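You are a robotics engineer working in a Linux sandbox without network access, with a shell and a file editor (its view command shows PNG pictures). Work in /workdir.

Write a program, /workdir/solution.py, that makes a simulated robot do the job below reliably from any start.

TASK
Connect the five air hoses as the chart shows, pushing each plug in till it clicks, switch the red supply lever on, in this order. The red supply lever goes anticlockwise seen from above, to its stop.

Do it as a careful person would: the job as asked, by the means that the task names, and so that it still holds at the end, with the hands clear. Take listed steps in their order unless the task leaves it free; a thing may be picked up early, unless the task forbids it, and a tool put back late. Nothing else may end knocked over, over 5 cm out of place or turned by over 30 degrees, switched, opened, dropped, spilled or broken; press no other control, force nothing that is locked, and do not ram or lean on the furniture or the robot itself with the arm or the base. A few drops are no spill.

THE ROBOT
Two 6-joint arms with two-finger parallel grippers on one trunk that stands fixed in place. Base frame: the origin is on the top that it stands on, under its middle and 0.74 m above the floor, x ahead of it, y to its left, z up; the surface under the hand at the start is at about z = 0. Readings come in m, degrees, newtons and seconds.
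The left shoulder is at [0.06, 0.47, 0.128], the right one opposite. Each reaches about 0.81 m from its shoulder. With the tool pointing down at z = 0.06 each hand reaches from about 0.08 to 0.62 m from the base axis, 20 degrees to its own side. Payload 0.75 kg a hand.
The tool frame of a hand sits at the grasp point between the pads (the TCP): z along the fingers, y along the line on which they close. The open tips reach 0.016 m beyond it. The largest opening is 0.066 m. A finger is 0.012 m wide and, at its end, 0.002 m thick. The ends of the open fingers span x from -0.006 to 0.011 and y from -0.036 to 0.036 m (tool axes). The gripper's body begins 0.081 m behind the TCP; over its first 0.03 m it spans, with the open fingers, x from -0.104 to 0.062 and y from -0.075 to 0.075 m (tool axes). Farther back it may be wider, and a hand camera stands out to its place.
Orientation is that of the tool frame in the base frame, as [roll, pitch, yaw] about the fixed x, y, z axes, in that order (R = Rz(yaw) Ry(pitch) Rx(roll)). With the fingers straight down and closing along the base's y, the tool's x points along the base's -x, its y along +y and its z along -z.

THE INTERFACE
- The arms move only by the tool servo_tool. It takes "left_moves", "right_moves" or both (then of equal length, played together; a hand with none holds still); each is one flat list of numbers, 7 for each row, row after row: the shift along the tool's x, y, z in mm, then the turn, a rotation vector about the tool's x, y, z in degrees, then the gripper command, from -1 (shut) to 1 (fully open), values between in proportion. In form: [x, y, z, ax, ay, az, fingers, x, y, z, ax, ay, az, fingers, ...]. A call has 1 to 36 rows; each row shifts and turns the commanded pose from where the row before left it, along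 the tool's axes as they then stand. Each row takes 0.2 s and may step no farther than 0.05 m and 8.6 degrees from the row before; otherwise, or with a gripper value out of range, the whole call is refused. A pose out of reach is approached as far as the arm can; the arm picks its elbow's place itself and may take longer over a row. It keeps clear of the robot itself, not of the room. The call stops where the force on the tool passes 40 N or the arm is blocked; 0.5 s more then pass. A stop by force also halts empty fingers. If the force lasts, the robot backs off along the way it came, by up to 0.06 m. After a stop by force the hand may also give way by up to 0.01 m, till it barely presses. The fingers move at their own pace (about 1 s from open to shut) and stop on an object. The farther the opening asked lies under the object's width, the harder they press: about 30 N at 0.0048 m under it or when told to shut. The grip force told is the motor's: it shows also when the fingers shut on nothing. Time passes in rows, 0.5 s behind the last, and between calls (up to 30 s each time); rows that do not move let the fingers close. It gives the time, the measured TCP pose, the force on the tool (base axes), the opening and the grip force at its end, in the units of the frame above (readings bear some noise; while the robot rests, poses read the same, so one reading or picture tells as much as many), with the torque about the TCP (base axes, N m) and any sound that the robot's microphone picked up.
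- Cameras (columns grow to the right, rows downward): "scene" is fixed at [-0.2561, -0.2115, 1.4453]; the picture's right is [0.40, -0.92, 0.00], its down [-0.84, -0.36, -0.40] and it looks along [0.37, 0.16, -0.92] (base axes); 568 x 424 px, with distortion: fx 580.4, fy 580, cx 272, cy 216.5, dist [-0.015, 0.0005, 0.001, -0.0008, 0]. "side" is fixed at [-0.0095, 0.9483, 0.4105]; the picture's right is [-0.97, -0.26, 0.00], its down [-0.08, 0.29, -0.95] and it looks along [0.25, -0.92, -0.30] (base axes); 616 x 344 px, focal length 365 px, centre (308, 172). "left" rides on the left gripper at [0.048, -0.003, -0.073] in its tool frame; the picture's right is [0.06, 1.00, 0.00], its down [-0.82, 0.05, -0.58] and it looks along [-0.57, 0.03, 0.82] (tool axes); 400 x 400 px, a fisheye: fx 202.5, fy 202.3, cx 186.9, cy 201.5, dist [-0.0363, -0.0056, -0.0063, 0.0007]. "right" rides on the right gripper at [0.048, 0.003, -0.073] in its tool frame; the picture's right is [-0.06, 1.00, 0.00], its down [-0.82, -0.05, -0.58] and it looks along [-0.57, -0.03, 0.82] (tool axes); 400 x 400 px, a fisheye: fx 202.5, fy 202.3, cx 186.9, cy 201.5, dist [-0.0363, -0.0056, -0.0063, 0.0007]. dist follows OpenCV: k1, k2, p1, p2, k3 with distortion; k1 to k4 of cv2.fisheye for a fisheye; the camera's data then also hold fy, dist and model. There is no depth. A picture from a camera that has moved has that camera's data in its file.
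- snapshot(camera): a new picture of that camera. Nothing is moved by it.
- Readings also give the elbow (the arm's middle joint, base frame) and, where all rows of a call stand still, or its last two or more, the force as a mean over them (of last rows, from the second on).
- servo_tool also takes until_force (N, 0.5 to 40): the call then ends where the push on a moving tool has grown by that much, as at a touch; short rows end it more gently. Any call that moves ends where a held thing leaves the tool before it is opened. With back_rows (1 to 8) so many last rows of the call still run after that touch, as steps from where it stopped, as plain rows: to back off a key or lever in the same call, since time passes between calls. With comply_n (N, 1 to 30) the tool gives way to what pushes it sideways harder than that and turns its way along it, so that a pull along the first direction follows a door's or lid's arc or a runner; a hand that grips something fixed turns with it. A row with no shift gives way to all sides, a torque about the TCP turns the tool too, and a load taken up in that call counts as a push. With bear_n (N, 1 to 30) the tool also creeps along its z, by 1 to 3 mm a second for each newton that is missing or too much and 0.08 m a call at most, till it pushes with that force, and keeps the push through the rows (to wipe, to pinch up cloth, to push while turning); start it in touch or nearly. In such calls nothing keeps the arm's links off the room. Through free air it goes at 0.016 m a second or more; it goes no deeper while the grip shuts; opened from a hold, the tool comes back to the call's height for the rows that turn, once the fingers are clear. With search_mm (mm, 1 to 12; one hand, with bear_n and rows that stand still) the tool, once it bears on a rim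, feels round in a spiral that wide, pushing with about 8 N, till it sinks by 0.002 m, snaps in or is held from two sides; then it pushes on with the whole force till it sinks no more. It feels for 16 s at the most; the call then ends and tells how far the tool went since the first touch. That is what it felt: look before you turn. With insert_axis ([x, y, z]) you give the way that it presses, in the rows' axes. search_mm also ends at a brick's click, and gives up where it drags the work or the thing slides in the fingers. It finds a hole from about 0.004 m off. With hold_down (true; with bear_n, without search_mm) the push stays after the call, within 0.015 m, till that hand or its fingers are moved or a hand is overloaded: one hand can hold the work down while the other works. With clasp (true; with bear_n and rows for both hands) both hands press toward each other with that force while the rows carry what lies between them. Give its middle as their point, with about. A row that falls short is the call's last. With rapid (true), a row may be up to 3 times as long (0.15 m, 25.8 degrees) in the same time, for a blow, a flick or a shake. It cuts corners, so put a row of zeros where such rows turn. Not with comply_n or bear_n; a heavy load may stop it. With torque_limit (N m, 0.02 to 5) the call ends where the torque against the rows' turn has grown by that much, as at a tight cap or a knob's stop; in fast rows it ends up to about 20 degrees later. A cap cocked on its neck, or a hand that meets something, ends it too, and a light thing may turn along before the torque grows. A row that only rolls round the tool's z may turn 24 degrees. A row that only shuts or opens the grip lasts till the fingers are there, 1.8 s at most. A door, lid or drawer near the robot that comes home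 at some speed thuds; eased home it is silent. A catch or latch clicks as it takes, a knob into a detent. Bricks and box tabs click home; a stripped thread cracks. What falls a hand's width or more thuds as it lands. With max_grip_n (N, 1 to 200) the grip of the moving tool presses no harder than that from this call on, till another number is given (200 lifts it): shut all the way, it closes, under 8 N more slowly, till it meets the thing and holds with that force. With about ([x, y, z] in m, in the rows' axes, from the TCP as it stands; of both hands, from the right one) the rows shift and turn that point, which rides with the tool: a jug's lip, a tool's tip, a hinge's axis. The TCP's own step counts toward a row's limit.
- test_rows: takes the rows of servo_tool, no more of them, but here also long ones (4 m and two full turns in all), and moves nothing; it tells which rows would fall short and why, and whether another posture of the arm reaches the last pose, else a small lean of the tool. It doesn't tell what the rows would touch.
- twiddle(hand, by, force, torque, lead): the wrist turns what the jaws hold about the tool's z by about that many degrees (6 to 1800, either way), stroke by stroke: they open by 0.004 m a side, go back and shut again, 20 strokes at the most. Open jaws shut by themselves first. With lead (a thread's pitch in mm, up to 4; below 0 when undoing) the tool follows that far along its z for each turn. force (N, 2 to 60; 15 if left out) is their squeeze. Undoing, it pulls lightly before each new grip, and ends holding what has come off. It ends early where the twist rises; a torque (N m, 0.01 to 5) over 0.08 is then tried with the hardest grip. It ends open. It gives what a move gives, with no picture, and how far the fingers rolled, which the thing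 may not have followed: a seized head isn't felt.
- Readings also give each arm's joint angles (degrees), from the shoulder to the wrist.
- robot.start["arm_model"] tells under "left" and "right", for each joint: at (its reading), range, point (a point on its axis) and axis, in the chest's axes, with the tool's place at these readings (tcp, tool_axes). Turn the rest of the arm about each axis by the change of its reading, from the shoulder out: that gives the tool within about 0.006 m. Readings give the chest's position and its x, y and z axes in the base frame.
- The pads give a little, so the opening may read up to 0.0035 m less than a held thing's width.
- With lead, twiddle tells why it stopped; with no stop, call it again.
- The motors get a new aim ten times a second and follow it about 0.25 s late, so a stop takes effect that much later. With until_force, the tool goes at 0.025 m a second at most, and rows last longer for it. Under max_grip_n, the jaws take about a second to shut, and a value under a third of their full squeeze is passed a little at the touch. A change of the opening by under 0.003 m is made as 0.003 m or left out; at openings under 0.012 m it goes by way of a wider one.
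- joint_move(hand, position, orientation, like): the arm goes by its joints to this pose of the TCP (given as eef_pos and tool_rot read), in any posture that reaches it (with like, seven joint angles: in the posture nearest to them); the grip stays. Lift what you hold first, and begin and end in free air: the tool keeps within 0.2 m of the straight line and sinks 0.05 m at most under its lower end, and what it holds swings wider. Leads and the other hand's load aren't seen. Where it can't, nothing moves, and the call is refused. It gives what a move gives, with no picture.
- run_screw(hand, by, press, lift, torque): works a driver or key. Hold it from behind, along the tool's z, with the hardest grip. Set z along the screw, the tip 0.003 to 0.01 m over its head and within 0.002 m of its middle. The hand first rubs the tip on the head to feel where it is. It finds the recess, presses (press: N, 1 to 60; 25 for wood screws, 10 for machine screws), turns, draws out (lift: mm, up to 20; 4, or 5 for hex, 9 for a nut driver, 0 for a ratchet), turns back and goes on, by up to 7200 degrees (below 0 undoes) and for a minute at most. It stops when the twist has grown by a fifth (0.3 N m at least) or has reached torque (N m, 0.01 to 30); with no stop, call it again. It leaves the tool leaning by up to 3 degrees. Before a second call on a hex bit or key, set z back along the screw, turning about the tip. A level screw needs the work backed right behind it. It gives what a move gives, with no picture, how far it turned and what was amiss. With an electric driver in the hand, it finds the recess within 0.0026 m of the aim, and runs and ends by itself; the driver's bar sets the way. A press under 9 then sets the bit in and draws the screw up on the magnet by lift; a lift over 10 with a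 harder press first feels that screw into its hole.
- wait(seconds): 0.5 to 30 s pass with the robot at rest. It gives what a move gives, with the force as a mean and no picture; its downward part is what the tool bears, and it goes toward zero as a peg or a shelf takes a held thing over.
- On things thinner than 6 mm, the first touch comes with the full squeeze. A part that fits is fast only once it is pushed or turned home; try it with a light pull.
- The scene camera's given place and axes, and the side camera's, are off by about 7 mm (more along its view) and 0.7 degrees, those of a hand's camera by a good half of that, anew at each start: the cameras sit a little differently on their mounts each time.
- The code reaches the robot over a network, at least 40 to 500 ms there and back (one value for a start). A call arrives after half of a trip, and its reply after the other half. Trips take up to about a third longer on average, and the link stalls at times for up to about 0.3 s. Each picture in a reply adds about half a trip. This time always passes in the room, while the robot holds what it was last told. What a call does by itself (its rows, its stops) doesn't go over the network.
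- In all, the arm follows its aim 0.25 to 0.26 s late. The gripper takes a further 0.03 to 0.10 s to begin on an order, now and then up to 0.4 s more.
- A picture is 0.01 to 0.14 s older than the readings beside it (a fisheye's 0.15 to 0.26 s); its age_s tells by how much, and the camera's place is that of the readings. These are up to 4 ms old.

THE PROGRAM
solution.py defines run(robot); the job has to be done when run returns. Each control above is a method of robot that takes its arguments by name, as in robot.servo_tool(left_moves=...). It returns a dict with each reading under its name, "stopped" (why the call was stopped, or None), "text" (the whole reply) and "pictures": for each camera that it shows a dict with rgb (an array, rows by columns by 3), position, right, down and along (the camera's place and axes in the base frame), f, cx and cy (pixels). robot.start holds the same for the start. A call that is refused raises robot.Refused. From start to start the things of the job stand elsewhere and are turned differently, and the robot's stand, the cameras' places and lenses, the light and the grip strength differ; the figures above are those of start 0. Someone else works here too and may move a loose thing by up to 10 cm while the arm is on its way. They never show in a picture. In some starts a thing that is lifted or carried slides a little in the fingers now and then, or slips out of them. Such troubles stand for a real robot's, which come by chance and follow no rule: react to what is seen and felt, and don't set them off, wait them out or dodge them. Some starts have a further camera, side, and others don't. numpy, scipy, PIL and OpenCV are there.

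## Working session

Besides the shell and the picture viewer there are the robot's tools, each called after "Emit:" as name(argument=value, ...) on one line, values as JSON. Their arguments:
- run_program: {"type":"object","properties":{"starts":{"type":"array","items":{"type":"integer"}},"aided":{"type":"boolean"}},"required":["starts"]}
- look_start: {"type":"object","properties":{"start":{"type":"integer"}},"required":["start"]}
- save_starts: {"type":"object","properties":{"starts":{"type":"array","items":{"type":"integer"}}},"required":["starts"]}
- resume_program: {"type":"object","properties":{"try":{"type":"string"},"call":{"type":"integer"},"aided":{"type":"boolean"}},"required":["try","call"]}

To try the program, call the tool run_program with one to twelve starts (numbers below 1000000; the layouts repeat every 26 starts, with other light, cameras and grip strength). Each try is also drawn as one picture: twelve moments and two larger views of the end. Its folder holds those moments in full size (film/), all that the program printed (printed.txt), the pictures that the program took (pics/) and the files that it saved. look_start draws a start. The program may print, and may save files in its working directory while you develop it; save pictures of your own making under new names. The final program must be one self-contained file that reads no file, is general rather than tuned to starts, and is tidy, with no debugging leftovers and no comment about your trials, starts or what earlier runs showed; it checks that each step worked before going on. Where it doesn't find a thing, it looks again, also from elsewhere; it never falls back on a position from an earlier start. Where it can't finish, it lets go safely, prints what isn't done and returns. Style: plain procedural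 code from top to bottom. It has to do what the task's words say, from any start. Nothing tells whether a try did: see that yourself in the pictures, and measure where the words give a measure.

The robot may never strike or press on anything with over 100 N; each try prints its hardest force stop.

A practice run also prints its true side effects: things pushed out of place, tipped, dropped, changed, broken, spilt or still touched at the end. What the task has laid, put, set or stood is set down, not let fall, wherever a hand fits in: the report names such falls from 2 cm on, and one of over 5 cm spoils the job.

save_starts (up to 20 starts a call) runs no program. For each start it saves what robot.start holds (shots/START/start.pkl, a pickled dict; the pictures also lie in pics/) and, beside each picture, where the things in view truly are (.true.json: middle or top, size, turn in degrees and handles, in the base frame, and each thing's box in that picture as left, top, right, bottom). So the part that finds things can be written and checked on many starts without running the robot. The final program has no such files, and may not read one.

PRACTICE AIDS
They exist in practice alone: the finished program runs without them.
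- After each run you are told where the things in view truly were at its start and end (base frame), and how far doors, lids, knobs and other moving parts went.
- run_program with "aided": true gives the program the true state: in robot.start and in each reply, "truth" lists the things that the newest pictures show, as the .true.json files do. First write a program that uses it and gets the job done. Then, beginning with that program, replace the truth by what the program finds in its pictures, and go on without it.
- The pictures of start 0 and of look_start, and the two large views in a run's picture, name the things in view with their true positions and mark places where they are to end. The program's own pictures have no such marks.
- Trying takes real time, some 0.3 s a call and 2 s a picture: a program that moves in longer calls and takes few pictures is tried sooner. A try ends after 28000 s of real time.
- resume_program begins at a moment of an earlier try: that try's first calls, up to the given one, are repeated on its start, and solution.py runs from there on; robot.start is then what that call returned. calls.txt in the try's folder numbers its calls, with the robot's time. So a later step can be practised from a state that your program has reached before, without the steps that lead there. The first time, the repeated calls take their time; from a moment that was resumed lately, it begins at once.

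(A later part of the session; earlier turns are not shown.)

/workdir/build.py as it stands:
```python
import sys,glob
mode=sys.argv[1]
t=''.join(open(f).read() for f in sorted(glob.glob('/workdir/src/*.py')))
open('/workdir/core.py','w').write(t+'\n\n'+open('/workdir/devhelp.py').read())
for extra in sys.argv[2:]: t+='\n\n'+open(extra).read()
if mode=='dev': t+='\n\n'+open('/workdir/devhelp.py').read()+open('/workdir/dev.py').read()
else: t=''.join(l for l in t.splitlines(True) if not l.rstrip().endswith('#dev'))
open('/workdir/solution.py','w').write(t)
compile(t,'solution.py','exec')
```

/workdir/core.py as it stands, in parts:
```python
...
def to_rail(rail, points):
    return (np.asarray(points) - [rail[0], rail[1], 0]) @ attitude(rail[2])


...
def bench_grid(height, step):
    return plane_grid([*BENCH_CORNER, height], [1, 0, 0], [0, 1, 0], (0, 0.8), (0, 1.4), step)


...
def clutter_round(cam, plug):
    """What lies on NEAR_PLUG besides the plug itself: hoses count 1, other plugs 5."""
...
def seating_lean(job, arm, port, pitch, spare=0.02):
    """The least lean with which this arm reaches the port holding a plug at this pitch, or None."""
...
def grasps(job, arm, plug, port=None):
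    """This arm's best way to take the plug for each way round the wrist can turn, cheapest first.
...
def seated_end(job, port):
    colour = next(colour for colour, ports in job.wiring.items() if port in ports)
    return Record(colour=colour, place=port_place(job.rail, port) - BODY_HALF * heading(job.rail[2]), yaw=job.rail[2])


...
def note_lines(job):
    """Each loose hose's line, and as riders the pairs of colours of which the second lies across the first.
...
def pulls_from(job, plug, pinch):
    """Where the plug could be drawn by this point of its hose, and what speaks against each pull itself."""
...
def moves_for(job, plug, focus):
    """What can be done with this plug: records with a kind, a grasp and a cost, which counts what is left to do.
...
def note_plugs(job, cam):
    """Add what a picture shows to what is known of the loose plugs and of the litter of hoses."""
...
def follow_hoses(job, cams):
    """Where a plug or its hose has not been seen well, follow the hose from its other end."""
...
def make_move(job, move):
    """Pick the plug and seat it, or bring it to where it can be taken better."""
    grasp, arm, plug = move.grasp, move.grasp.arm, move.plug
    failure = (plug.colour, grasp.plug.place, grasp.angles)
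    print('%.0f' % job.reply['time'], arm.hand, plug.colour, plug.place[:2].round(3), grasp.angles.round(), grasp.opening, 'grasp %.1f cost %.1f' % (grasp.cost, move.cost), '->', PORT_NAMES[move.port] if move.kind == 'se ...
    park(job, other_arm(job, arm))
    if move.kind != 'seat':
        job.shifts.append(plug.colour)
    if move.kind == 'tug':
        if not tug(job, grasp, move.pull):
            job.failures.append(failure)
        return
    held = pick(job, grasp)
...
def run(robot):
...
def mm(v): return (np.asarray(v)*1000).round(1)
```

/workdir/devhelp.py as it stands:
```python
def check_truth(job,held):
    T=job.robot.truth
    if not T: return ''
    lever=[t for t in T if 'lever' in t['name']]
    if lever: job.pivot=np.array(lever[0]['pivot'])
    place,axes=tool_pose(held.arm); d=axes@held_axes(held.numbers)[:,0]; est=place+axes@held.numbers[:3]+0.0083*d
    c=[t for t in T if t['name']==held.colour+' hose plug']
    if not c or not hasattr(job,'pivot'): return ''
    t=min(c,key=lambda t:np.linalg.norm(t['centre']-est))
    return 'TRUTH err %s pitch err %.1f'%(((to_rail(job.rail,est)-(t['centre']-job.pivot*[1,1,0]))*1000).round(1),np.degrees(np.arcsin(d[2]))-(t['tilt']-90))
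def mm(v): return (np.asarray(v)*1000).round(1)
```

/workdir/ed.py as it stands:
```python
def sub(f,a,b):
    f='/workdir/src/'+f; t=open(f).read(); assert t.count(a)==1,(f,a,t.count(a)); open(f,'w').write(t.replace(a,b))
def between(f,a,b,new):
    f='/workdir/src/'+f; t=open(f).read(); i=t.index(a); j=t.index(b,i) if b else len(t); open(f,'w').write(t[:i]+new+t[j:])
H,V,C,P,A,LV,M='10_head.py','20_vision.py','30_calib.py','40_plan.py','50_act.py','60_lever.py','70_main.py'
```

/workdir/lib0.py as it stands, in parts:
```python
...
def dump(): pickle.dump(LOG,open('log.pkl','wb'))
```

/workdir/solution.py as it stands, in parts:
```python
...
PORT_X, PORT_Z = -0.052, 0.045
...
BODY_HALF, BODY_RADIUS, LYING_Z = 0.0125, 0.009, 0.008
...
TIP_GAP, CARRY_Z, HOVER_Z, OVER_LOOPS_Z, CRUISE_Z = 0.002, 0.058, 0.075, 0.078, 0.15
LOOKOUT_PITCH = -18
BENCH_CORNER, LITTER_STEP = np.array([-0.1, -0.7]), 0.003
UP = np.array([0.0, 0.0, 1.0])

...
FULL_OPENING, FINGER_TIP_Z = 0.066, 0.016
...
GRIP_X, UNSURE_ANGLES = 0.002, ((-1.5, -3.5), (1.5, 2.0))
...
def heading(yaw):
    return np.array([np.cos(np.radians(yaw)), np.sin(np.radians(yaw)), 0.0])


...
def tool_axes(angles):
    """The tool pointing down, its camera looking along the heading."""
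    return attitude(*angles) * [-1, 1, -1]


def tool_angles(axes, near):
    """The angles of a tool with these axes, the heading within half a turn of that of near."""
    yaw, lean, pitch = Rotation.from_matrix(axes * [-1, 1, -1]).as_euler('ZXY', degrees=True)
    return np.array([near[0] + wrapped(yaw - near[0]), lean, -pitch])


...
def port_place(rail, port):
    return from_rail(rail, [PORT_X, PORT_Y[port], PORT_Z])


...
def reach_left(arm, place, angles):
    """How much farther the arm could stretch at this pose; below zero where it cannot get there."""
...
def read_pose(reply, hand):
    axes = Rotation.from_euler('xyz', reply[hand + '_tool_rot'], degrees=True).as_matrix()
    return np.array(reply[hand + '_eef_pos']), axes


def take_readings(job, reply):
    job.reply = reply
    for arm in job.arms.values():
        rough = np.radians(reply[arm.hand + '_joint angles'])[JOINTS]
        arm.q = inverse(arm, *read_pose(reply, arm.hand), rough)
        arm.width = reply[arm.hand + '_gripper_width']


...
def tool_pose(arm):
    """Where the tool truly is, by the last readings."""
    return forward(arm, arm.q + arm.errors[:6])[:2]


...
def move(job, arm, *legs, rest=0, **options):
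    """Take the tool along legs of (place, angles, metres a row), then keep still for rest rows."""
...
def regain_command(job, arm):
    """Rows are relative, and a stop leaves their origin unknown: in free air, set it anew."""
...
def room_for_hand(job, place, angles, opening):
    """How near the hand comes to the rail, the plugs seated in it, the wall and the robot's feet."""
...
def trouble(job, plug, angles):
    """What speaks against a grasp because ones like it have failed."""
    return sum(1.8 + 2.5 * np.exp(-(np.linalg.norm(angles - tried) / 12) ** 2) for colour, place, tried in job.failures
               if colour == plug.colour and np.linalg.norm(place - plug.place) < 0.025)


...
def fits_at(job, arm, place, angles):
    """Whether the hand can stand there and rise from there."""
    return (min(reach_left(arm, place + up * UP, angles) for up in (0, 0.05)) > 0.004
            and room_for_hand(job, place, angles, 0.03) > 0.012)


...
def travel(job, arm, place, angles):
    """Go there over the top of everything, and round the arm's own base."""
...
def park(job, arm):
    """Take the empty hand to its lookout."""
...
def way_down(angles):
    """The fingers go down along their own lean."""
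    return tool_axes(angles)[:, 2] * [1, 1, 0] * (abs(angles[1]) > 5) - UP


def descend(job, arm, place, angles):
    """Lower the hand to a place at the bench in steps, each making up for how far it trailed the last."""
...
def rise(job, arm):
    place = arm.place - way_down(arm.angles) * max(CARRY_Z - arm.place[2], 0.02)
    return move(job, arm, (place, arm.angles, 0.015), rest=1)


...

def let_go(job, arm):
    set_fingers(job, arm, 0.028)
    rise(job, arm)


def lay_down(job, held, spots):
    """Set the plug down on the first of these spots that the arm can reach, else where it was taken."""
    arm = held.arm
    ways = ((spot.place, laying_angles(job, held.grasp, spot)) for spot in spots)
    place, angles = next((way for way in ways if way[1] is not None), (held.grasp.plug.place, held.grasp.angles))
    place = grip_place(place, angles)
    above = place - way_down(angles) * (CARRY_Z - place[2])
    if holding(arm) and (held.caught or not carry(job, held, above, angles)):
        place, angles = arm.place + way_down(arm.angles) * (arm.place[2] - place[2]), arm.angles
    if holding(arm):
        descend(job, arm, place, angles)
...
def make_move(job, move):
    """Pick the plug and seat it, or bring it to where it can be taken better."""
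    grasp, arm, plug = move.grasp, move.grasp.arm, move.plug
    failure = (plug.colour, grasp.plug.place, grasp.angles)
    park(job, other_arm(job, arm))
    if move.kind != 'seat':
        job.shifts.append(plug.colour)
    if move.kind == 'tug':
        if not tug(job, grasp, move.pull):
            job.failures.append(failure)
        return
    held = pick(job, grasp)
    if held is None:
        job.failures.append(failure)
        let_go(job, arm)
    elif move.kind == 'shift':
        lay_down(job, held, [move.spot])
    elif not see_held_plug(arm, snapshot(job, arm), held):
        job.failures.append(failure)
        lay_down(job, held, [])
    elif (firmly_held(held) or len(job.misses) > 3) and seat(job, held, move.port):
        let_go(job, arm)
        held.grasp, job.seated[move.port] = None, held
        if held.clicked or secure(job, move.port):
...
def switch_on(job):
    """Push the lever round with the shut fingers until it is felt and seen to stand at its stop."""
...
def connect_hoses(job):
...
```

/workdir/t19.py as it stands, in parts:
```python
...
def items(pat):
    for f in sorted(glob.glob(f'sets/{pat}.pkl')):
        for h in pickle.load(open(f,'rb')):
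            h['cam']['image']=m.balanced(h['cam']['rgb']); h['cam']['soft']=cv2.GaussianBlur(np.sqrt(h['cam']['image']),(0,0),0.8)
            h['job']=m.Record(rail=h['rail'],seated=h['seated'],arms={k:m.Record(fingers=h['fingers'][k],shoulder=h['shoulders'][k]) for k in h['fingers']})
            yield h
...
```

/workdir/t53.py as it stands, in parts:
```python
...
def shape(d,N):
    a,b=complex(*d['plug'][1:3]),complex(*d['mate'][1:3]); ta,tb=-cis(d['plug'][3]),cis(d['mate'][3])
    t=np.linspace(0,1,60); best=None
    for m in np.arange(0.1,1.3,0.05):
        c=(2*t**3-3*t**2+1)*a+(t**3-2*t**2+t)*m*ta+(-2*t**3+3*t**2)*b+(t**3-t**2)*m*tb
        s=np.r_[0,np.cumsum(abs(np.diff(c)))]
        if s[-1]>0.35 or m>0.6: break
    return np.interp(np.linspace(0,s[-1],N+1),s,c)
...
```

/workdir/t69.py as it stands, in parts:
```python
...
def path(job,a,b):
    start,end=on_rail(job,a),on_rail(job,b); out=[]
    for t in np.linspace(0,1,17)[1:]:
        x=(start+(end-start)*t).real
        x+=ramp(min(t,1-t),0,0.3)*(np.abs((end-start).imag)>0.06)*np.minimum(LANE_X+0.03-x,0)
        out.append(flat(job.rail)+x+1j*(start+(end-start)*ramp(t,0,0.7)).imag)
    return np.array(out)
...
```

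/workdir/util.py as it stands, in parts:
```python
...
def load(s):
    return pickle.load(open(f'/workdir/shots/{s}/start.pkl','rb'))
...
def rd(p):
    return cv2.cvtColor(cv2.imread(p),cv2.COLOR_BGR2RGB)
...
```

View /workdir/v/a.png

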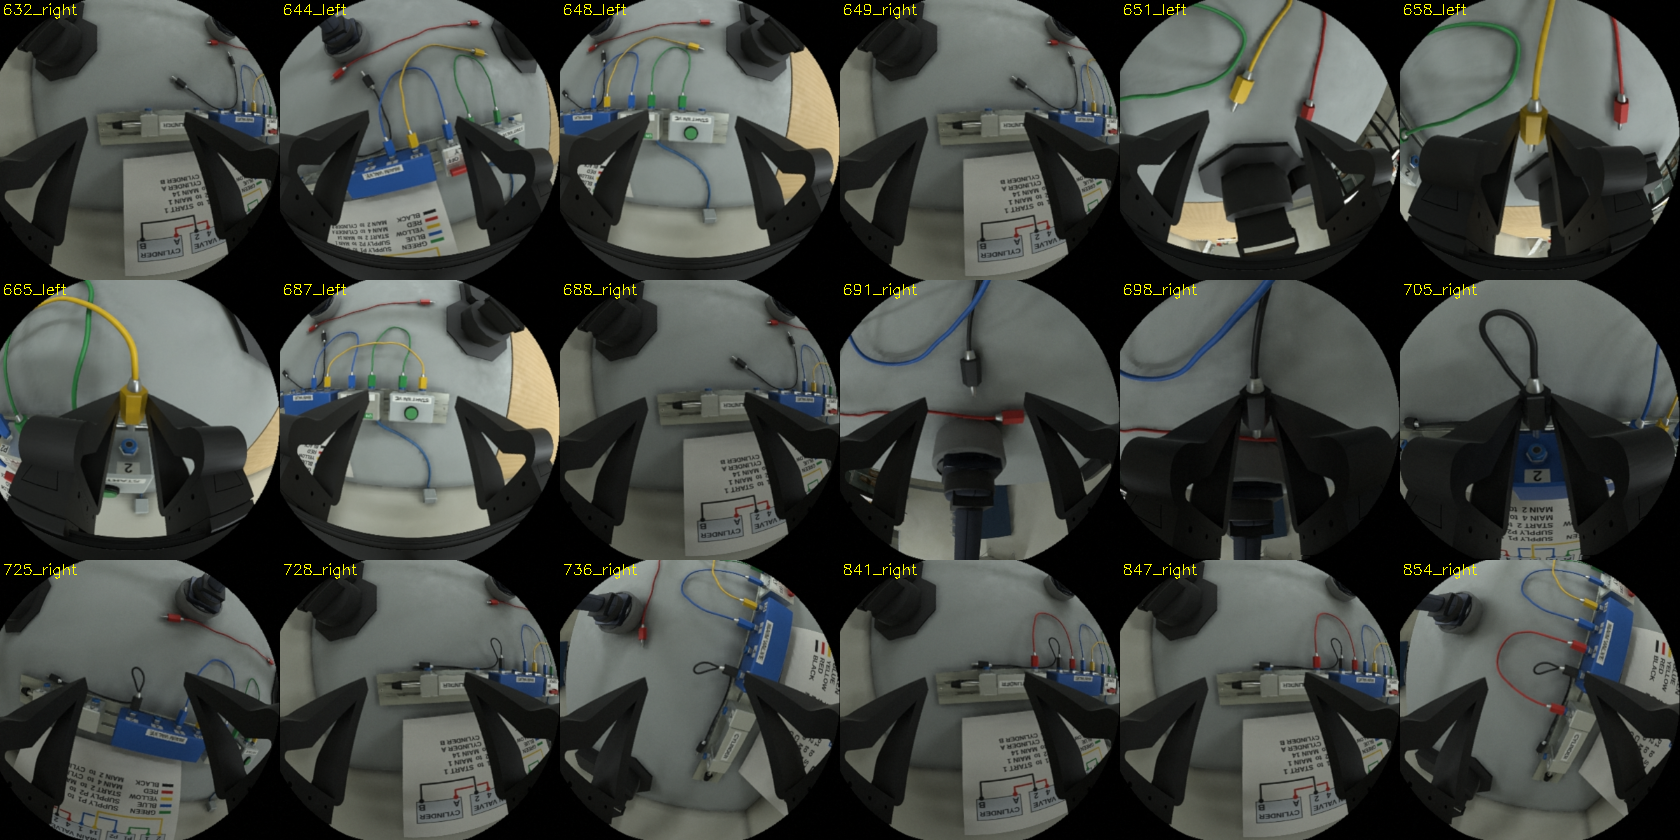

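```bash
cd /workdir; sed -n 1,110p src/40_plan.py; sed -n 394,486p src/40_plan.py; cat runs/038_start402/pics/728_right.json; echo; sed -n '660,690p' runs/038_start402/calls.txt | tr '\n' ';'; tail -62 runs/038_start402/calls.txt | head -30 | tr '\n' ';'
```

```text
# ---------------------------------------------------------------- planning a grasp

HAND_BODY = np.array([[x, y, z] for x in (-0.104, -0.05, 0.0, 0.062) for y in (-0.075, -0.03, 0.03, 0.075)
                      for z in (-0.081, -0.14)] + [[x, y, -0.064] for x in (0.03, 0.07) for y in (-0.022, 0.022)])


def seated_box(port):
    """Round a seated plug and the stiff first stretch of its hose."""
    low = np.array([PORT_X + COLLAR_END - BODY_HALF - 0.012, PORT_Y[port] - BODY_RADIUS, PORT_Z - BODY_RADIUS])
    return low, np.array([PORT_X, PORT_Y[port] + BODY_RADIUS, PORT_Z + BODY_RADIUS])


def room_for_hand(job, place, angles, opening):
    """How near the hand comes to the rail, the plugs seated in it, the wall and the robot's feet."""
    points = np.vstack([finger_points(opening, -1), finger_points(opening, 1), HAND_BODY])
    points = place + points @ tool_axes(angles).T
    boxes = np.array(list(RAIL_BOXES) + [seated_box(port) for port in job.seated])
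    local = to_rail(job.rail, points)[:, None]
    beyond = np.maximum(boxes[:, 0] - local, local - boxes[:, 1])
    rail = (np.linalg.norm(np.maximum(beyond, 0), axis=2) + np.minimum(beyond.max(2), 0)).min()
    feet = min(np.maximum(np.linalg.norm(points[:, :2] - middle, axis=1) - radius, points[:, 2] - top).min()
               for middle, radius, top in robot_posts(job))
    return min(rail, feet - 0.008, points[:, 1].min() - WALL_Y)


def grip_place(place, angles):
    """Where the tool stands when it holds a plug lying there, the lower fingertip just off the bench."""
    axes = tool_axes(angles)
    height = TIP_GAP - (FINGER_ENDS @ axes[2]).min()
    along = (LYING_Z - height - axes[2, 0] * GRIP_X) / axes[2, 2]
    return np.r_[place[:2], LYING_Z] - axes @ [GRIP_X, 0, along]


def seating_lean(job, arm, port, pitch, spare=0.02):
    """The least lean with which this arm reaches the port holding a plug at this pitch, or None."""
    place = port_place(job.rail, port) - 0.013 * heading(job.rail[2]) + 0.009 * UP
    for lean in (0, 5, 10, 15):
        angles = (job.rail[2], -lean * arm.side, pitch)
        if reach_left(arm, place, angles) > spare:
            return angles[1]
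    return None


def clutter_cost(plug, opening, skew):
    """How much of other things the fingers would land on or sweep in."""
    local = NEAR_PLUG @ attitude(skew)
    x, y = np.abs(local[..., 0]), np.abs(local[..., 1])
    swept = (x < 0.011) & (y < opening / 2 + 0.004)
    brushed = (x < 0.014) & (y < opening / 2 + 0.009) & (plug.clutter > 2)
    return plug.clutter[swept | brushed].sum() / 40


def hose_end(job, colour, port):
    """1 for the port of a hose's left end, -1 for that of its right one."""
    return 1 if port == min(job.wiring[colour]) else -1


def bent_yaw(job, yaw, end):
    """A plug's heading, counted so that turning it to the rail's bends the hose into a plain U."""
    return job.rail[2] + 110 * end + wrapped(yaw - job.rail[2] - 110 * end)


def grasps(job, arm, plug, port=None):
    """This arm's best way to take the plug for each way round the wrist can turn, cheapest first.

    With a port, only the one that can seat the plug there.
    """
    if np.linalg.norm((plug.place - arm.shoulder)[:2]) > 0.67:
        return []
    if port is None:
        yaws, leans = wrapped(plug.yaw) + np.array([0, -180, 180, -360, 360]), (0, -12, 12, -24, 24)
        pitches = {pitch: 0 for pitch in (10, 0, -15, 20)}
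    else:
        yaws, leans = [bent_yaw(job, plug.yaw, hose_end(job, plug.colour, port))], (0, -12, 12)
        pitches = {pitch: seating_lean(job, arm, port, pitch) for pitch in (10, 0, 20)}
    ways = []
    for skew, opening in product((0, -10, 10, -20, 20), (0.038, 0.031, 0.026)):
        if opening > 0.024 + 0.0006 * abs(skew):
            fingers = (skew / 15) ** 2 + (0.038 - opening) ** 2 / 0.00015 + clutter_cost(plug, opening, skew)
            ways += [(fingers + abs(pitch - 10) / 25 + abs(later) / 15 + (lean / 12) ** 2, skew, lean, pitch, opening)
                     for lean in leans for pitch, later in pitches.items() if later is not None]
    found = []
    for yaw in [yaw for yaw in yaws if abs(yaw - bearing(plug.place - arm.shoulder)) < 200]:
        best, reaches = Record(cost=np.inf), {}
        for cost, skew, lean, pitch, opening in sorted(ways):
            if cost > best.cost:
                break
            angles = (yaw + skew, lean, pitch)
            if angles not in reaches:
                place = grip_place(plug.place, angles)
                reaches[angles] = place, min(reach_left(arm, place + up * UP, angles) for up in (0, 0.05))
            place, reach = reaches[angles]
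            room = room_for_hand(job, place, angles, opening) if reach > 0.004 else 0
            cost += max(0.008 - room, 0) * 200 + max(0.02 - reach, 0) * 40 + trouble(job, plug, angles)
            if room > 0.002 and cost < best.cost:
                best = Record(cost=cost, arm=arm, plug=plug, angles=np.array(angles), place=place, opening=opening,
                              reversed=abs(wrapped(yaw - plug.yaw)) > 90)
        found += [best] if best.cost < np.inf else []
    return sorted(found, key=lambda grasp: grasp.cost)


def trouble(job, plug, angles):
    """What speaks against a grasp because ones like it have failed."""
    return sum(1.8 + 2.5 * np.exp(-(np.linalg.norm(angles - tried) / 12) ** 2) for colour, place, tried in job.failures
               if colour == plug.colour and np.linalg.norm(place - plug.place) < 0.025)


# ---------------------------------------------------------------- foreseeing how the hoses will lie
def fits_at(job, arm, place, angles):
    """Whether the hand can stand there and rise from there."""
    return (min(reach_left(arm, place + up * UP, angles) for up in (0, 0.05)) > 0.004
            and room_for_hand(job, place, angles, 0.03) > 0.012)


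def pinned_length(job, plug):
    """How far behind the plug a connected hose lies over its hose, within a hand's width; else zero."""
    return max([point.length for point in plug.hose for colour in point.under
                if point.length < 0.065 and not free_ports(job, colour)] + [0])


def lifting_cost(job, plug):
    """What speaks against lifting the plug: other hoses that would come up with it."""
    snagged = sum(colour == plug.colour and np.linalg.norm(place - plug.place) < 0.04 for colour, place in job.snags)
    return 8.0 * (snagged + bool(pinned_length(job, plug))) + 2.0 * any(point.under for point in plug.hose[:6])


def lever_arm(job, arm, port):
    """How far the port's axis passes from the arm's first joint, which bears most of the push."""
    return abs((port_place(job.rail, port) - arm.shoulder) @ heading(job.rail[2] + 90))


def seatings(job, plug, focus):
    """Moves that take the plug to a port."""
    ports, line = free_ports(job, plug.colour), hose_lines([plug], other_end(job, plug))
    for port in ports if not focus or plug.colour in focus else []:
        cost = hindrance_of(hindrances(job), plug.colour) + winding_cost(job, plug, flats([seated_end(job, port)]))[0]
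        if len(ports) == 2:
            left, after, tracks = aftermath(job, plug.colour, line, port)
            cost += (left + pinning_cost(job, plug.colour, after) + sweeping_cost(job, plug.colour, tracks))[0]
        for arm in job.servers[port]:
            weakness = 30 * max(lever_arm(job, arm, port) - 0.45, 0) + job.misses.count((arm.hand, port))
            for grasp in grasps(job, arm, plug, port):
                yield Record(kind='seat', grasp=grasp, port=port, cost=cost + weakness)


def shiftings(job, plug, focus):
    """Moves that lay the plug where it can be taken better, or out of the way of another hose."""
    spots = resting_places(job, plug, focus)
    for arm in job.arms.values():
        near = [spot for spot in spots if np.linalg.norm((spot.place - arm.shoulder)[:2]) < 0.6][:80]
        for grasp in grasps(job, arm, plug) if near else []:
            spot = next((spot for spot in near if laying_angles(job, grasp, spot) is not None), None)
            if spot:
                yield Record(kind='shift', grasp=grasp, spot=spot, cost=EXTRA_MOVE - 1.5 + spot.cost)


def pulls_from(job, plug, pinch):
    """Where the plug could be drawn by this point of its hose, and what speaks against each pull itself."""
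    anchor, far_end, pulls = anchor_of(job, plug.colour), other_end(job, plug), []
    trailing, leading = pinch.length - COLLAR_END, HOSE_LENGTH - pinch.length
    for way, far in product(range(-160, 181, 20), (0.07, 0.11, 0.15)):
        by = far * heading(job.rail[2] + 180 + way)
        end, back = pinch.place + by, plug.place - pinch.place - by
        if np.linalg.norm(back) > trailing + 0.04 and (
                anchor is None or np.linalg.norm(end - anchor.place) < leading - 0.035):
            path = flat(pinch.place) + np.linspace(0, flat(by), 6)[None]
            risk = 0 if anchor else shoving_cost(path, flats([far_end]), leading - COLLAR_END)[0]
            risk += 16 * ramp(-(plug.place + by)[0], -0.04, 0.06) * (by[0] < 0)
            cost = abs(way) / 100 + 10 * pinch.length + 8 * near_loops(job, path, 0.04).max() + risk
            pulls.append(Record(place=end + trailing * unit(back), yaw=bearing(back), by=by, cost=cost))
    return pulls


def tuggings(job, plug, focus):
    """Moves that draw the plug out into the open by its hose."""
    for pinch in [point for point in plug.hose[1::2] if pinned_length(job, plug) + 0.025 < point.length < 0.21]:
        pulls = pulls_from(job, plug, pinch)
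        costs = leaving_cost(job, plug, hose_lines(pulls, other_end(job, plug)), focus) if pulls else np.inf
        if np.isinf(costs).all():
            continue
        costs += [pull.cost for pull in pulls]
        pinch.clutter = clutter_round(pinch.cam, pinch)
        for grasp in [grasp for arm in job.arms.values() for grasp in grasps(job, arm, pinch)[:2]]:
            for i in np.argsort(costs)[:np.isfinite(costs).sum()]:
                if all(fits_at(job, grasp.arm, grasp.place + share * pulls[i].by, grasp.angles) for share in (1, 0.6)):
                    yield Record(kind='tug', grasp=grasp, pull=pulls[i].by, cost=EXTRA_MOVE + 2 + costs[i])
                    break


def moves_for(job, plug, focus):
    """What can be done with this plug: records with a kind, a grasp and a cost, which counts what is left to do.

    While hoses of the focus colours are being finished, other plugs are only moved out of their way.
    """
    lifting, shifting, moves = lifting_cost(job, plug), 1.5 * job.shifts.count(plug.colour), []
    kinds = [] if plug.hidden else [(seatings, lifting), (shiftings, lifting + shifting)]
    for kind, extra in kinds + [(tuggings, 2 + shifting)]:
        for move in kind(job, plug, focus):
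            move.plug, move.cost = plug, move.cost + move.grasp.cost + 3 * plug.doubt + extra
            moves.append(move)
    return moves
{"position": [0.25, -0.2744, 0.3607], "right": [0.0656, 0.9977, -0.0197], "down": [0.9653, -0.0585, 0.2545], "along": [0.2527, -0.0357, -0.9668], "f": 202.5, "cx": 186.9, "cy": 201.5, "fy": 202.3, "dist": [-0.0363, -0.0056, -0.0063, 0.0007], "model": "fisheye", "age_s": 0.213}
660 1196.4 s servo_tool;661 1197.4 s servo_tool;662 1198.4 s servo_tool;663 1199.4 s servo_tool;664 1200.8 s servo_tool;665 1202.2 s servo_tool;666 1203.1 s servo_tool;667 1204.5 s servo_tool;668 1205.9 s servo_tool;669 1207.1 s servo_tool;670 1211.1 s servo_tool;671 1211.2 s snapshot;672 1214.9 s servo_tool;673 1215.7 s joint_move;674 1215.8 s snapshot;675 1216.2 s snapshot;676 1221.1 s servo_tool;677 1221.2 s snapshot;678 1226.1 s servo_tool;679 1226.9 s joint_move;680 1231.3 s servo_tool;681 1231.4 s snapshot;682 1236.2 s servo_tool;683 1237.0 s joint_move;684 1241.4 s servo_tool;685 1241.5 s snapshot;686 1252.5 s servo_tool;687 1252.6 s snapshot;688 1254.8 s servo_tool;689 1256.4 s servo_tool;690 1258.1 s servo_tool;772 1378.3 s servo_tool;773 1379.3 s servo_tool;774 1380.7 s servo_tool;775 1381.9 s servo_tool;776 1383.1 s servo_tool;777 1384.7 s servo_tool;778 1385.7 s servo_tool;779 1386.9 s servo_tool;780 1390.7 s servo_tool;781 1390.8 s snapshot;782 1394.2 s servo_tool;783 1395.0 s joint_move;784 1395.1 s snapshot;785 1395.5 s snapshot;786 1399.8 s servo_tool;787 1399.9 s snapshot;788 1403.3 s servo_tool;789 1404.1 s joint_move;790 1404.2 s snapshot;791 1404.5 s snapshot;792 1409.0 s servo_tool;793 1409.1 s snapshot;794 1413.8 s servo_tool;795 1414.5 s joint_move;796 1419.0 s servo_tool;797 1419.0 s snapshot;798 1423.6 s servo_tool;799 1424.4 s joint_move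;800 1428.8 s servo_tool;801 1428.9 s snapshot;
```

Emit:
save_starts(starts=[402])

```text
shots/402: start.pkl, pics/000_scene.true.json, pics/000_right.true.json, pics/000_left.true.json, pics/000_side.true.json
```

```bash
cd /workdir; cat > t96.py <<'E'
# state of an unlogged run from its saved pictures
import os; os.environ['OMP_NUM_THREADS']='1'
from rp import *
import core,glob
F='runs/038_start402/pics/'
files=sorted(glob.glob(F+'*.png'))
def camof(p):
    d={k:(np.array(v) if isinstance(v,list) else v) for k,v in json.load(open(p[:-4]+'.json')).items()}; d['rgb']=rd(p); return d
class Fake:
    class Refused(Exception): pass
    def __init__(s): s.start=load(402); s.todo=[p for p in files if '/000_' not in p]
    def snapshot(s,camera):
        p=s.todo.pop(0); assert camera in p,(p,camera); return dict(pictures={camera:camof(p)})
    def servo_tool(s,**k): return dict(s.start,stopped=None,text='')
    joint_move=servo_tool
def get():
    if not os.path.exists('states/402.pkl'):
        def hook(job,last):
            pickle.dump({k:v for k,v in vars(job).items() if k not in('robot','reply','views')},open('states/402.pkl','wb')); raise End('')
        keep=core.look_round; core.look_round=hook
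        try: core.run(Fake())
        except End: pass
        core.look_round=keep
    return core.Record(**pickle.load(open('states/402.pkl','rb')))
def at(pics,seated):
    job=get(); job.seated={q:core.Record(colour=core.seated_end(job,q).colour) for q in seated}
    job.sightings,job.litter,cams=[],np.zeros(core.bench_grid(0,core.LITTER_STEP).shape[:2]),[]
    for i in pics:
        p=glob.glob(F+'%03d_*.png'%i)[0]; hand='left' if 'left' in p else 'right'
        job.robot=core.Record(snapshot=lambda camera:dict(pictures={hand:camof(p)})); cams.append(core.snapshot(job,job.arms[hand])); core.note_plugs(job,cams[-1])
    core.follow_hoses(job,cams); job.riders=set(); core.note_lines(job)
    job.servers=[[a for a in job.arms.values() if core.seating_lean(job,a,q,10) is not None] for q in range(10)]
    return job,cams
if __name__=='__main__':
  for pics,seated in (([725,728,729,731,736,740],[0,1,2,3,4,5,7]),([844,847,848,850,854,858,863],range(9))):
    job,cams=at(pics,seated); print('rail',job.rail)
    for p in job.sightings:
        if p.colour=='black': print('  sight',core.to_rail(job.rail,p.place).round(3),round(p.yaw),'doubt %.2f'%p.doubt,len(p.hose))
    for p in job.plugs:
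        print(p.colour,core.to_rail(job.rail,p.place).round(3),round(p.yaw),p.doubt,p.hidden,[(round(h.length,2),core.to_rail(job.rail,h.place)[:2].round(3).tolist(),h.under) for h in p.hose[1::2]][:10] if p.colour=='black' else '')
        if p.colour=='black':
            print(' grasps',[(g.angles,round(g.cost,1)) for a in job.arms.values() for g in core.grasps(job,a,p)])
            for h in p.hose[1::2][:10]:
                h.clutter=core.clutter_round(h.cam,h)
                print('  ',round(h.length,2),'pulls',len(core.pulls_from(job,p,h)),[(g.arm.hand,g.angles.round().tolist(),round(g.cost,1)) for a in job.arms.values() for g in core.grasps(job,a,h)])
            print(' moves',[(m.kind,round(m.cost,1)) for m in core.moves_for(job,p,[])])
E
python3 t96.py 2>&1 | cut -c1-600; sed -n 337,358p src/40_plan.py
```

```text
The chart says: green START 1 to SUPPLY P1, blue SUPPLY P2 to MAIN 1, yellow START 2 to MAIN 14, red MAIN 4 to CYLINDER A, black MAIN 2 to CYLINDER B
rail [0.3186549 0.1670356 0.1401143]
  sight [-0.054 -0.425  0.008] -89 doubt 0.34 5
  sight [-0.056 -0.424  0.008] -99 doubt 0.15 8
red [-0.251 -0.208  0.008] -74 0.0 False 
red [-0.306  0.137  0.008] 104 0.0 False 
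black [-0.056 -0.424  0.008] -99 0.1486491 False [(np.float64(0.02), [-0.051, -0.384], []), (np.float64(0.04), [-0.051, -0.364], []), (np.float64(0.06), [-0.05, -0.344], []), (np.float64(0.08), [-0.049, -0.324], [])]
 grasps []
   0.02 pulls 34 []
   0.04 pulls 31 []
   0.06 pulls 28 []
   0.08 pulls 28 []
 moves []
rail [0.3186549 0.1670356 0.1401143]
  sight [-0.055 -0.424  0.008] -97 doubt 0.79 0
black [-0.055 -0.424  0.008] -97 0.79047024 False []
 grasps []
 moves []
def leaving_cost(job, plug, lines, focus):
    """What it costs to go on after the plug has been moved so that its hose is left along each of these lines.

    Either this hose is connected next, or another one whose way has been cleared.
    """
    colour, places, table = plug.colour, lines[:, 0], hindrances(job)
    left, before = (prospects(job, colour, state) for state in (lines, job.lines[colour][None]))
    going_on = left + (hindrance_of(table, colour) if not focus or colour in focus else np.inf)
    cost = (8 * litter_at(job, places) + 6 * near_loops(job, places, 0.04) + 6 * ramp(np.abs(lines).min(1), 0.08, 0.04)
            + 2 * np.abs(places - flat(plug.place)) + pinning_cost(job, colour, lines))
    for other, line in job.lines.items():
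        if other != colour:
            across = ramp(gap_between(lines, line), 0.03, 0.015)
            change = covering_cost(job, other, colour, lines) + 4 * across - table[other, colour]
            cleared = 3 + 0.5 * (hindrance_of(table, other) + change) + np.maximum(left - before, 0)
            going_on = np.where((change < -2) & (not focus or other in focus), np.minimum(going_on, cleared), going_on)
            cost += (2 * across + 0.2 * np.maximum(change, change / 4)
                     + 4 * ramp(np.abs(places[:, None] - line[[0, -1]]), 0.06, 0.025).sum(1))
    in_the_open = (places.real > 0.02) & (on_rail(job, places).real < PORT_X - 0.07)
    return np.where(in_the_open & (np.abs(places - flat(plug.place)) > 0.02), cost + going_on, np.inf)
```

```bash
cd /workdir; python3 - <<'E'
from ed import *
sub(H,"LOOKOUT_PITCH = -18\n","LOOKOUT_PITCH = -18\nRAKE_SINK, RAKE_STROKE = 0.011, 0.06\n")
sub(P,'''def moves_for(job, plug, focus):''','''def rakings(job, plug):
    """Moves that scrape the plug away from the rail's foot, where the fingers have no room to grasp it."""
    if to_rail(job.rail, plug.place)[0] < PORT_X - 0.03 or any(grasps(job, arm, plug) for arm in job.arms.values()):
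        return
    inward = heading(job.rail[2])
    for arm, side, lean in product(job.arms.values(), (-1, 1), (30, 38)):
        angles = np.array([job.rail[2] + 90 * side, -lean * side, 0])
        on_top = plug.place + (LYING_Z + 0.001) * UP - tool_axes(angles) @ [GRIP_X, 0, FINGER_TIP_Z]
        for beyond in np.arange(0.012, -0.003, -0.002):
            place, cost = on_top + beyond * inward, lean / 30 - 100 * beyond + trouble(job, plug, angles)
            if (cost < 20 and min(room_for_hand(job, place - sink * UP, angles, 0) for sink in (0, RAKE_SINK)) > 0.002
                    and reach_left(arm, place, angles) > 0.004
                    and fits_at(job, arm, place - RAKE_STROKE * inward, angles)):
                grasp = Record(cost=cost, arm=arm, plug=plug, angles=angles, place=place, opening=0.0)
                yield Record(kind='rake', plug=plug, grasp=grasp, cost=33 + cost)
                break


def moves_for(job, plug, focus):''')
sub(P,'''            moves.append(move)
    return moves''','''            moves.append(move)
    return moves if moves or plug.hidden or focus and plug.colour not in focus else list(rakings(job, plug))''')
sub(A,'''    let_go(job, arm)
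    return drawn
''','''    let_go(job, arm)
    return drawn


def rake(job, grasp):
    """Set the shut fingertips on the plug's far edge, bear down lightly and draw it away from the rail."""
    arm, angles = grasp.arm, grasp.angles
    arm.opening = 0.0
    if travel(job, arm, grasp.place - way_down(angles) * 0.05, angles) and descend(job, arm, grasp.place, angles):
        low = arm.place - RAKE_SINK * UP
        print('   rake', mm(tool_pose(arm)[0] - grasp.place), arm.force)  #dev
        move(job, arm, (low, angles, 0.004), (low - RAKE_STROKE * heading(job.rail[2]), angles, 0.004), until_force=30)
        print('   raked', mm(tool_pose(arm)[0] - grasp.place), arm.force)  #dev
    rise(job, arm)
''')
sub(A,"""if move.kind == 'shift' else ('TUG',""","""if move.kind == 'shift' else 'RAKE' if move.kind == 'rake' else ('TUG',""")
sub(A,'''            job.failures.append(failure)
        return
    held = pick''','''            job.failures.append(failure)
        return
    if move.kind == 'rake':
        rake(job, grasp)
        job.failures.append(failure)
        return
    held = pick''')
E
python3 build.py dev; python3 t96.py 2>&1 | grep moves | cut -c1-300
cat > t97.py <<'E'
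from t96 import *
job,cams=at([725,728,729,731,736,740],[0,1,2,3,4,5,7])
p=[p for p in job.plugs if p.colour=='black'][0]
for m in core.rakings(job,p): print(m.grasp.arm.hand,m.grasp.angles,core.mm(core.to_rail(job.rail,m.grasp.place+core.tool_axes(m.grasp.angles)@[0.002,0,0.016])),round(m.cost,1))
job=get()
def plain(v):
    return v
import base64,zlib
open('exp402.py','w').write('''
import pickle as _p, base64 as _b, zlib as _z
def run(robot):
    job = Record(**_p.loads(_z.decompress(_b.b64decode(%r)))); job.robot = robot; job.views = []
    for arm in job.arms.values():
        arm.command, arm.adrift = read_pose(robot.start, arm.hand), True
    take_readings(job, robot.start)
    for arm in job.arms.values():
        arm.place, arm.angles = tool_pose(arm)[0], tool_angles(tool_pose(arm)[1], np.zeros(3)); regain_command(job, arm); park(job, arm)
    for q in (0, 1, 2, 3, 4, 5, 7):
        job.seated[q] = Record(colour=seated_end(job, q).colour, arm=job.arms['left' if q < 6 else 'right'], port=q, aim=port_place(job.rail, q), lead=np.zeros(3), clicked=True)
    try:
        connect_hoses(job); switch_on(job); print('All done')
    except Unfinished as reason:
        print('Not done:', reason)
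''' % base64.b64encode(zlib.compress(pickle.dumps(vars(job)))))
E
python3 t97.py; python3 build.py dev exp402.py; ls -la solution.py
```

```text
 moves [('rake', np.float64(33.9))]
 moves [('rake', np.float64(33.9))]
right [ 90.1401143 -38.          0.       ] [ -51.5 -423.7   17. ] 33.9
-rw-r--r-- 1 agent agent 124031 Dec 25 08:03 solution.py
```

Emit:
resume_program(try="038_start402", call=673)

```text
start 402: the program ran to its end; ended at 1788 s after 337 calls; force stops 0; side effects: none; picture: runs/040_start402/film.png
truly, at the start (base frame, m): green air hose middle [0.218, 0.233, 0.003]; green hose plug middle [0.235, 0.415, 0.008], turned 90.0 degrees; green hose plug middle [0.201, 0.051, 0.008], turned 32.0 degrees; blue air hose middle [0.184, -0.305, 0.003]; blue hose plug middle [0.185, -0.122, 0.008], turned 67.0 degrees; blue hose plug middle [0.183, -0.488, 0.008], turned 37.0 degrees; yellow air hose middle [0.2, 0.346, 0.003]; yellow hose plug middle [0.236, 0.525, 0.008], turned 35.0 degrees; yellow hose plug middle [0.163, 0.166, 0.008], turned 49.0 degrees; red air hose middle [0.041, 0.133, 0.003]; red hose plug middle [0.011, 0.313, 0.008], turned 69.0 degrees; red hose plug middle [0.07, -0.048, 0.008], turned 54.0 degrees; black air hose middle [0.125, -0.172, 0.003]; black hose plug middle [0.126, 0.011, 0.008], turned 95.0 degrees; black hose plug middle [0.124, -0.355, 0.008], turned 37.0 degrees; red supply lever middle [0.319, 0.155, 0.09], turned to 0.0 degrees (shut 0.0, open 90.0)
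truly, at the end (base frame, m): green air hose middle [0.164, 0.233, 0.024]; green hose plug middle [0.262, 0.264, 0.045], turned -106.0 degrees; green hose plug middle [0.262, 0.194, 0.045], turned -111.0 degrees; blue air hose middle [0.165, 0.091, 0.026]; blue hose plug middle [0.262, 0.144, 0.045], turned -114.0 degrees; blue hose plug middle [0.262, 0.027, 0.045], turned -140.0 degrees; yellow air hose middle [0.184, 0.193, 0.035]; yellow hose plug middle [0.262, 0.309, 0.045], turned -71.0 degrees; yellow hose plug middle [0.262, 0.074, 0.045], turned 81.0 degrees; red air hose middle [0.165, -0.074, 0.027]; red hose plug middle [0.262, -0.019, 0.045], turned 90.0 degrees; red hose plug middle [0.262, -0.139, 0.045], turned 89.0 degrees; black air hose middle [0.19, -0.158, 0.026]; black hose plug middle [0.262, -0.066, 0.045], turned -90.0 degrees; black hose plug middle [0.262, -0.253, 0.045], turned -90.0 degrees; red supply lever middle [0.333, 0.169, 0.09], turned to 90.0 degrees (shut 0.0, open 90.0)
truly, parts that move: red supply lever turns from 0 (shut) to 90 (open) degrees: 0 at the start, 0 to 90 on the way, 90 at the end
seated 3 notseated 0 stops 1 | All done | cpu 37 wall 724 rss 247
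```

```bash
cd /workdir; grep -n "look \|closer\|RAKE\|rake\|^[0-9]* left\|^[0-9]* right\|STOPPED\|clicked" runs/040_start402/dev.txt | cut -c1-190; python3 build.py final; cp solution.py final_041.py; cp -r src src_041; awk 'length>120' solution.py; grep -n "#dev\|truth\|open(\|pickle\|mm(\|\.note\|arm\.force" solution.py; diff final_037.py solution.py
```

```text
4:  look 3 red(0.07,-0.04,-74) red(0.02,0.31,113) bla(0.27,-0.26,-89) 
6:  closer black [ 0.265 -0.258] cost 34.1 -> (array([ 0.266, -0.258]), -97) 
7:1236 right black [ 0.266 -0.258] [ 90. -38.   0.] 0.0 grasp 1.1 cost 34.1 -> RAKE 
8:   rake [-0.4  0.4  0.5] [-0.2  1.   4.1]
9:   raked [-58.3  -0.2 -12.4] [ 1.5  2.1 -1.9]
13:  look 3 red(0.07,-0.04,-75) bla(0.26,-0.26,-99) red(0.02,0.30,111) 
15:  closer black [ 0.257 -0.261] cost 37.4 -> (array([ 0.259, -0.261]), -100) 
16:1266 right black [ 0.259 -0.261] [ 90. -38.   0.] 0.0 grasp 4.8 cost 37.8 -> RAKE 
17:   rake [-0.2 -1.1 -0. ] [-1.6 -1.8  3.8]
18:   raked [-57.6  -0.6 -11.3] [1.8 1.7 1. ]
25:  look 6 red(0.07,-0.04,-74) bla(0.25,-0.26,-105) red(0.01,0.30,102) 
27:  closer black [ 0.25  -0.261] cost 25.5 -> (array([ 0.252, -0.261]), -103) 
28:1327 right black [ 0.252 -0.261] [ 77. -24.  10.] 0.026 grasp 12.2 cost 26.5 -> (array([ 0.034, -0.22 ]), -80) 
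37:  look 7 red(0.07,-0.04,-75) bla(0.03,-0.24,-109) red(0.01,0.30,102) 
39:  closer black [ 0.03  -0.243] cost 12.8 -> (array([ 0.021, -0.239]), -117) 
40:1404 right black [ 0.021 -0.239] [63.  0.  0.] 0.038 grasp 1.1 cost 10.9 -> (array([ 0.183, -0.26 ]), -30) 
48:  look 6 red(0.07,-0.04,-74) bla(0.18,-0.26,-29) red(0.01,0.30,102) 
50:  closer black [ 0.183 -0.264] cost 0.3 -> (array([ 0.182, -0.265]), -33) 
51:1472 right black [ 0.182 -0.265] [-33.   0.  10.] 0.038 grasp 0.0 cost 0.0 -> CYLINDER B 
78:The black hose has clicked into CYLINDER B
85:  look 6 red(0.07,-0.04,-74) red(0.01,0.30,108) 
87:  closer red [0.014 0.304] cost 10.8 -> (array([0.012, 0.304]), 102) 
88:1552 left red [0.012 0.304] [-78.   0.   0.] 0.038 grasp 0.4 cost 9.5 -> (array([0.05, 0.25]), 59) 
93:  look 3 red(0.08,-0.07,-66) red(0.05,0.24,60) 
95:  closer red [ 0.078 -0.07 ] cost 9.0 -> (array([ 0.078, -0.069]), -68) 
96:1591 right red [ 0.078 -0.069] [-68. -12.   0.] 0.038 grasp 2.0 cost 8.1 -> CYLINDER A 
123:The red hose has clicked into CYLINDER A
127:  look 3 red(0.03,0.10,117) 
129:  closer red [0.034 0.104] cost 2.6 -> (array([0.036, 0.104]), 115) 
130:1646 right red [0.036 0.104] [125.  12.  20.] 0.038 grasp 3.3 cost 3.3 -> MAIN 4 
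186:   STOPPED right 1713.2 stopped in row 3 (right hand): the arm was blocked; the commanded pose is now the measured one
190:The red hose has clicked into MAIN 4
48a49
> RAKE_SINK, RAKE_STROKE = 0.011, 0.06
1427a1429,1446
> def rakings(job, plug):
>     """Moves that scrape the plug away from the rail's foot, where the fingers have no room to grasp it."""
>     if to_rail(job.rail, plug.place)[0] < PORT_X - 0.03 or any(grasps(job, arm, plug) for arm in job.arms.values()):
>         return
>     inward = heading(job.rail[2])
>     for arm, side, lean in product(job.arms.values(), (-1, 1), (30, 38)):
>         angles = np.array([job.rail[2] + 90 * side, -lean * side, 0])
>         on_top = plug.place + (LYING_Z + 0.001) * UP - tool_axes(angles) @ [GRIP_X, 0, FINGER_TIP_Z]
>         for beyond in np.arange(0.012, -0.003, -0.002):
>             place, cost = on_top + beyond * inward, lean / 30 - 100 * beyond + trouble(job, plug, angles)
>             if (cost < 20 and min(room_for_hand(job, place - sink * UP, angles, 0) for sink in (0, RAKE_SINK)) > 0.002
>                     and reach_left(arm, place, angles) > 0.004
>                     and fits_at(job, arm, place - RAKE_STROKE * inward, angles)):
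>                 grasp = Record(cost=cost, arm=arm, plug=plug, angles=angles, place=place, opening=0.0)
>                 yield Record(kind='rake', plug=plug, grasp=grasp, cost=33 + cost)
>                 break
> 
> 
1439c1458
<     return moves
---
>     return moves if moves or plug.hidden or focus and plug.colour not in focus else list(rakings(job, plug))
1747a1767,1776
> def rake(job, grasp):
>     """Set the shut fingertips on the plug's far edge, bear down lightly and draw it away from the rail."""
>     arm, angles = grasp.arm, grasp.angles
>     arm.opening = 0.0
>     if travel(job, arm, grasp.place - way_down(angles) * 0.05, angles) and descend(job, arm, grasp.place, angles):
>         low = arm.place - RAKE_SINK * UP
>         move(job, arm, (low, angles, 0.004), (low - RAKE_STROKE * heading(job.rail[2]), angles, 0.004), until_force=30)
>     rise(job, arm)
> 
> 
1954a1984,1987
>         return
>     if move.kind == 'rake':
>         rake(job, grasp)
>         job.failures.append(failure)
```

```bash
cd /workdir; cmp solution.py final_041.py && echo same; wc -l solution.py; python3 -c "import ast;ast.parse(open('solution.py').read())"
```

```text
same
2109 solution.py
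```

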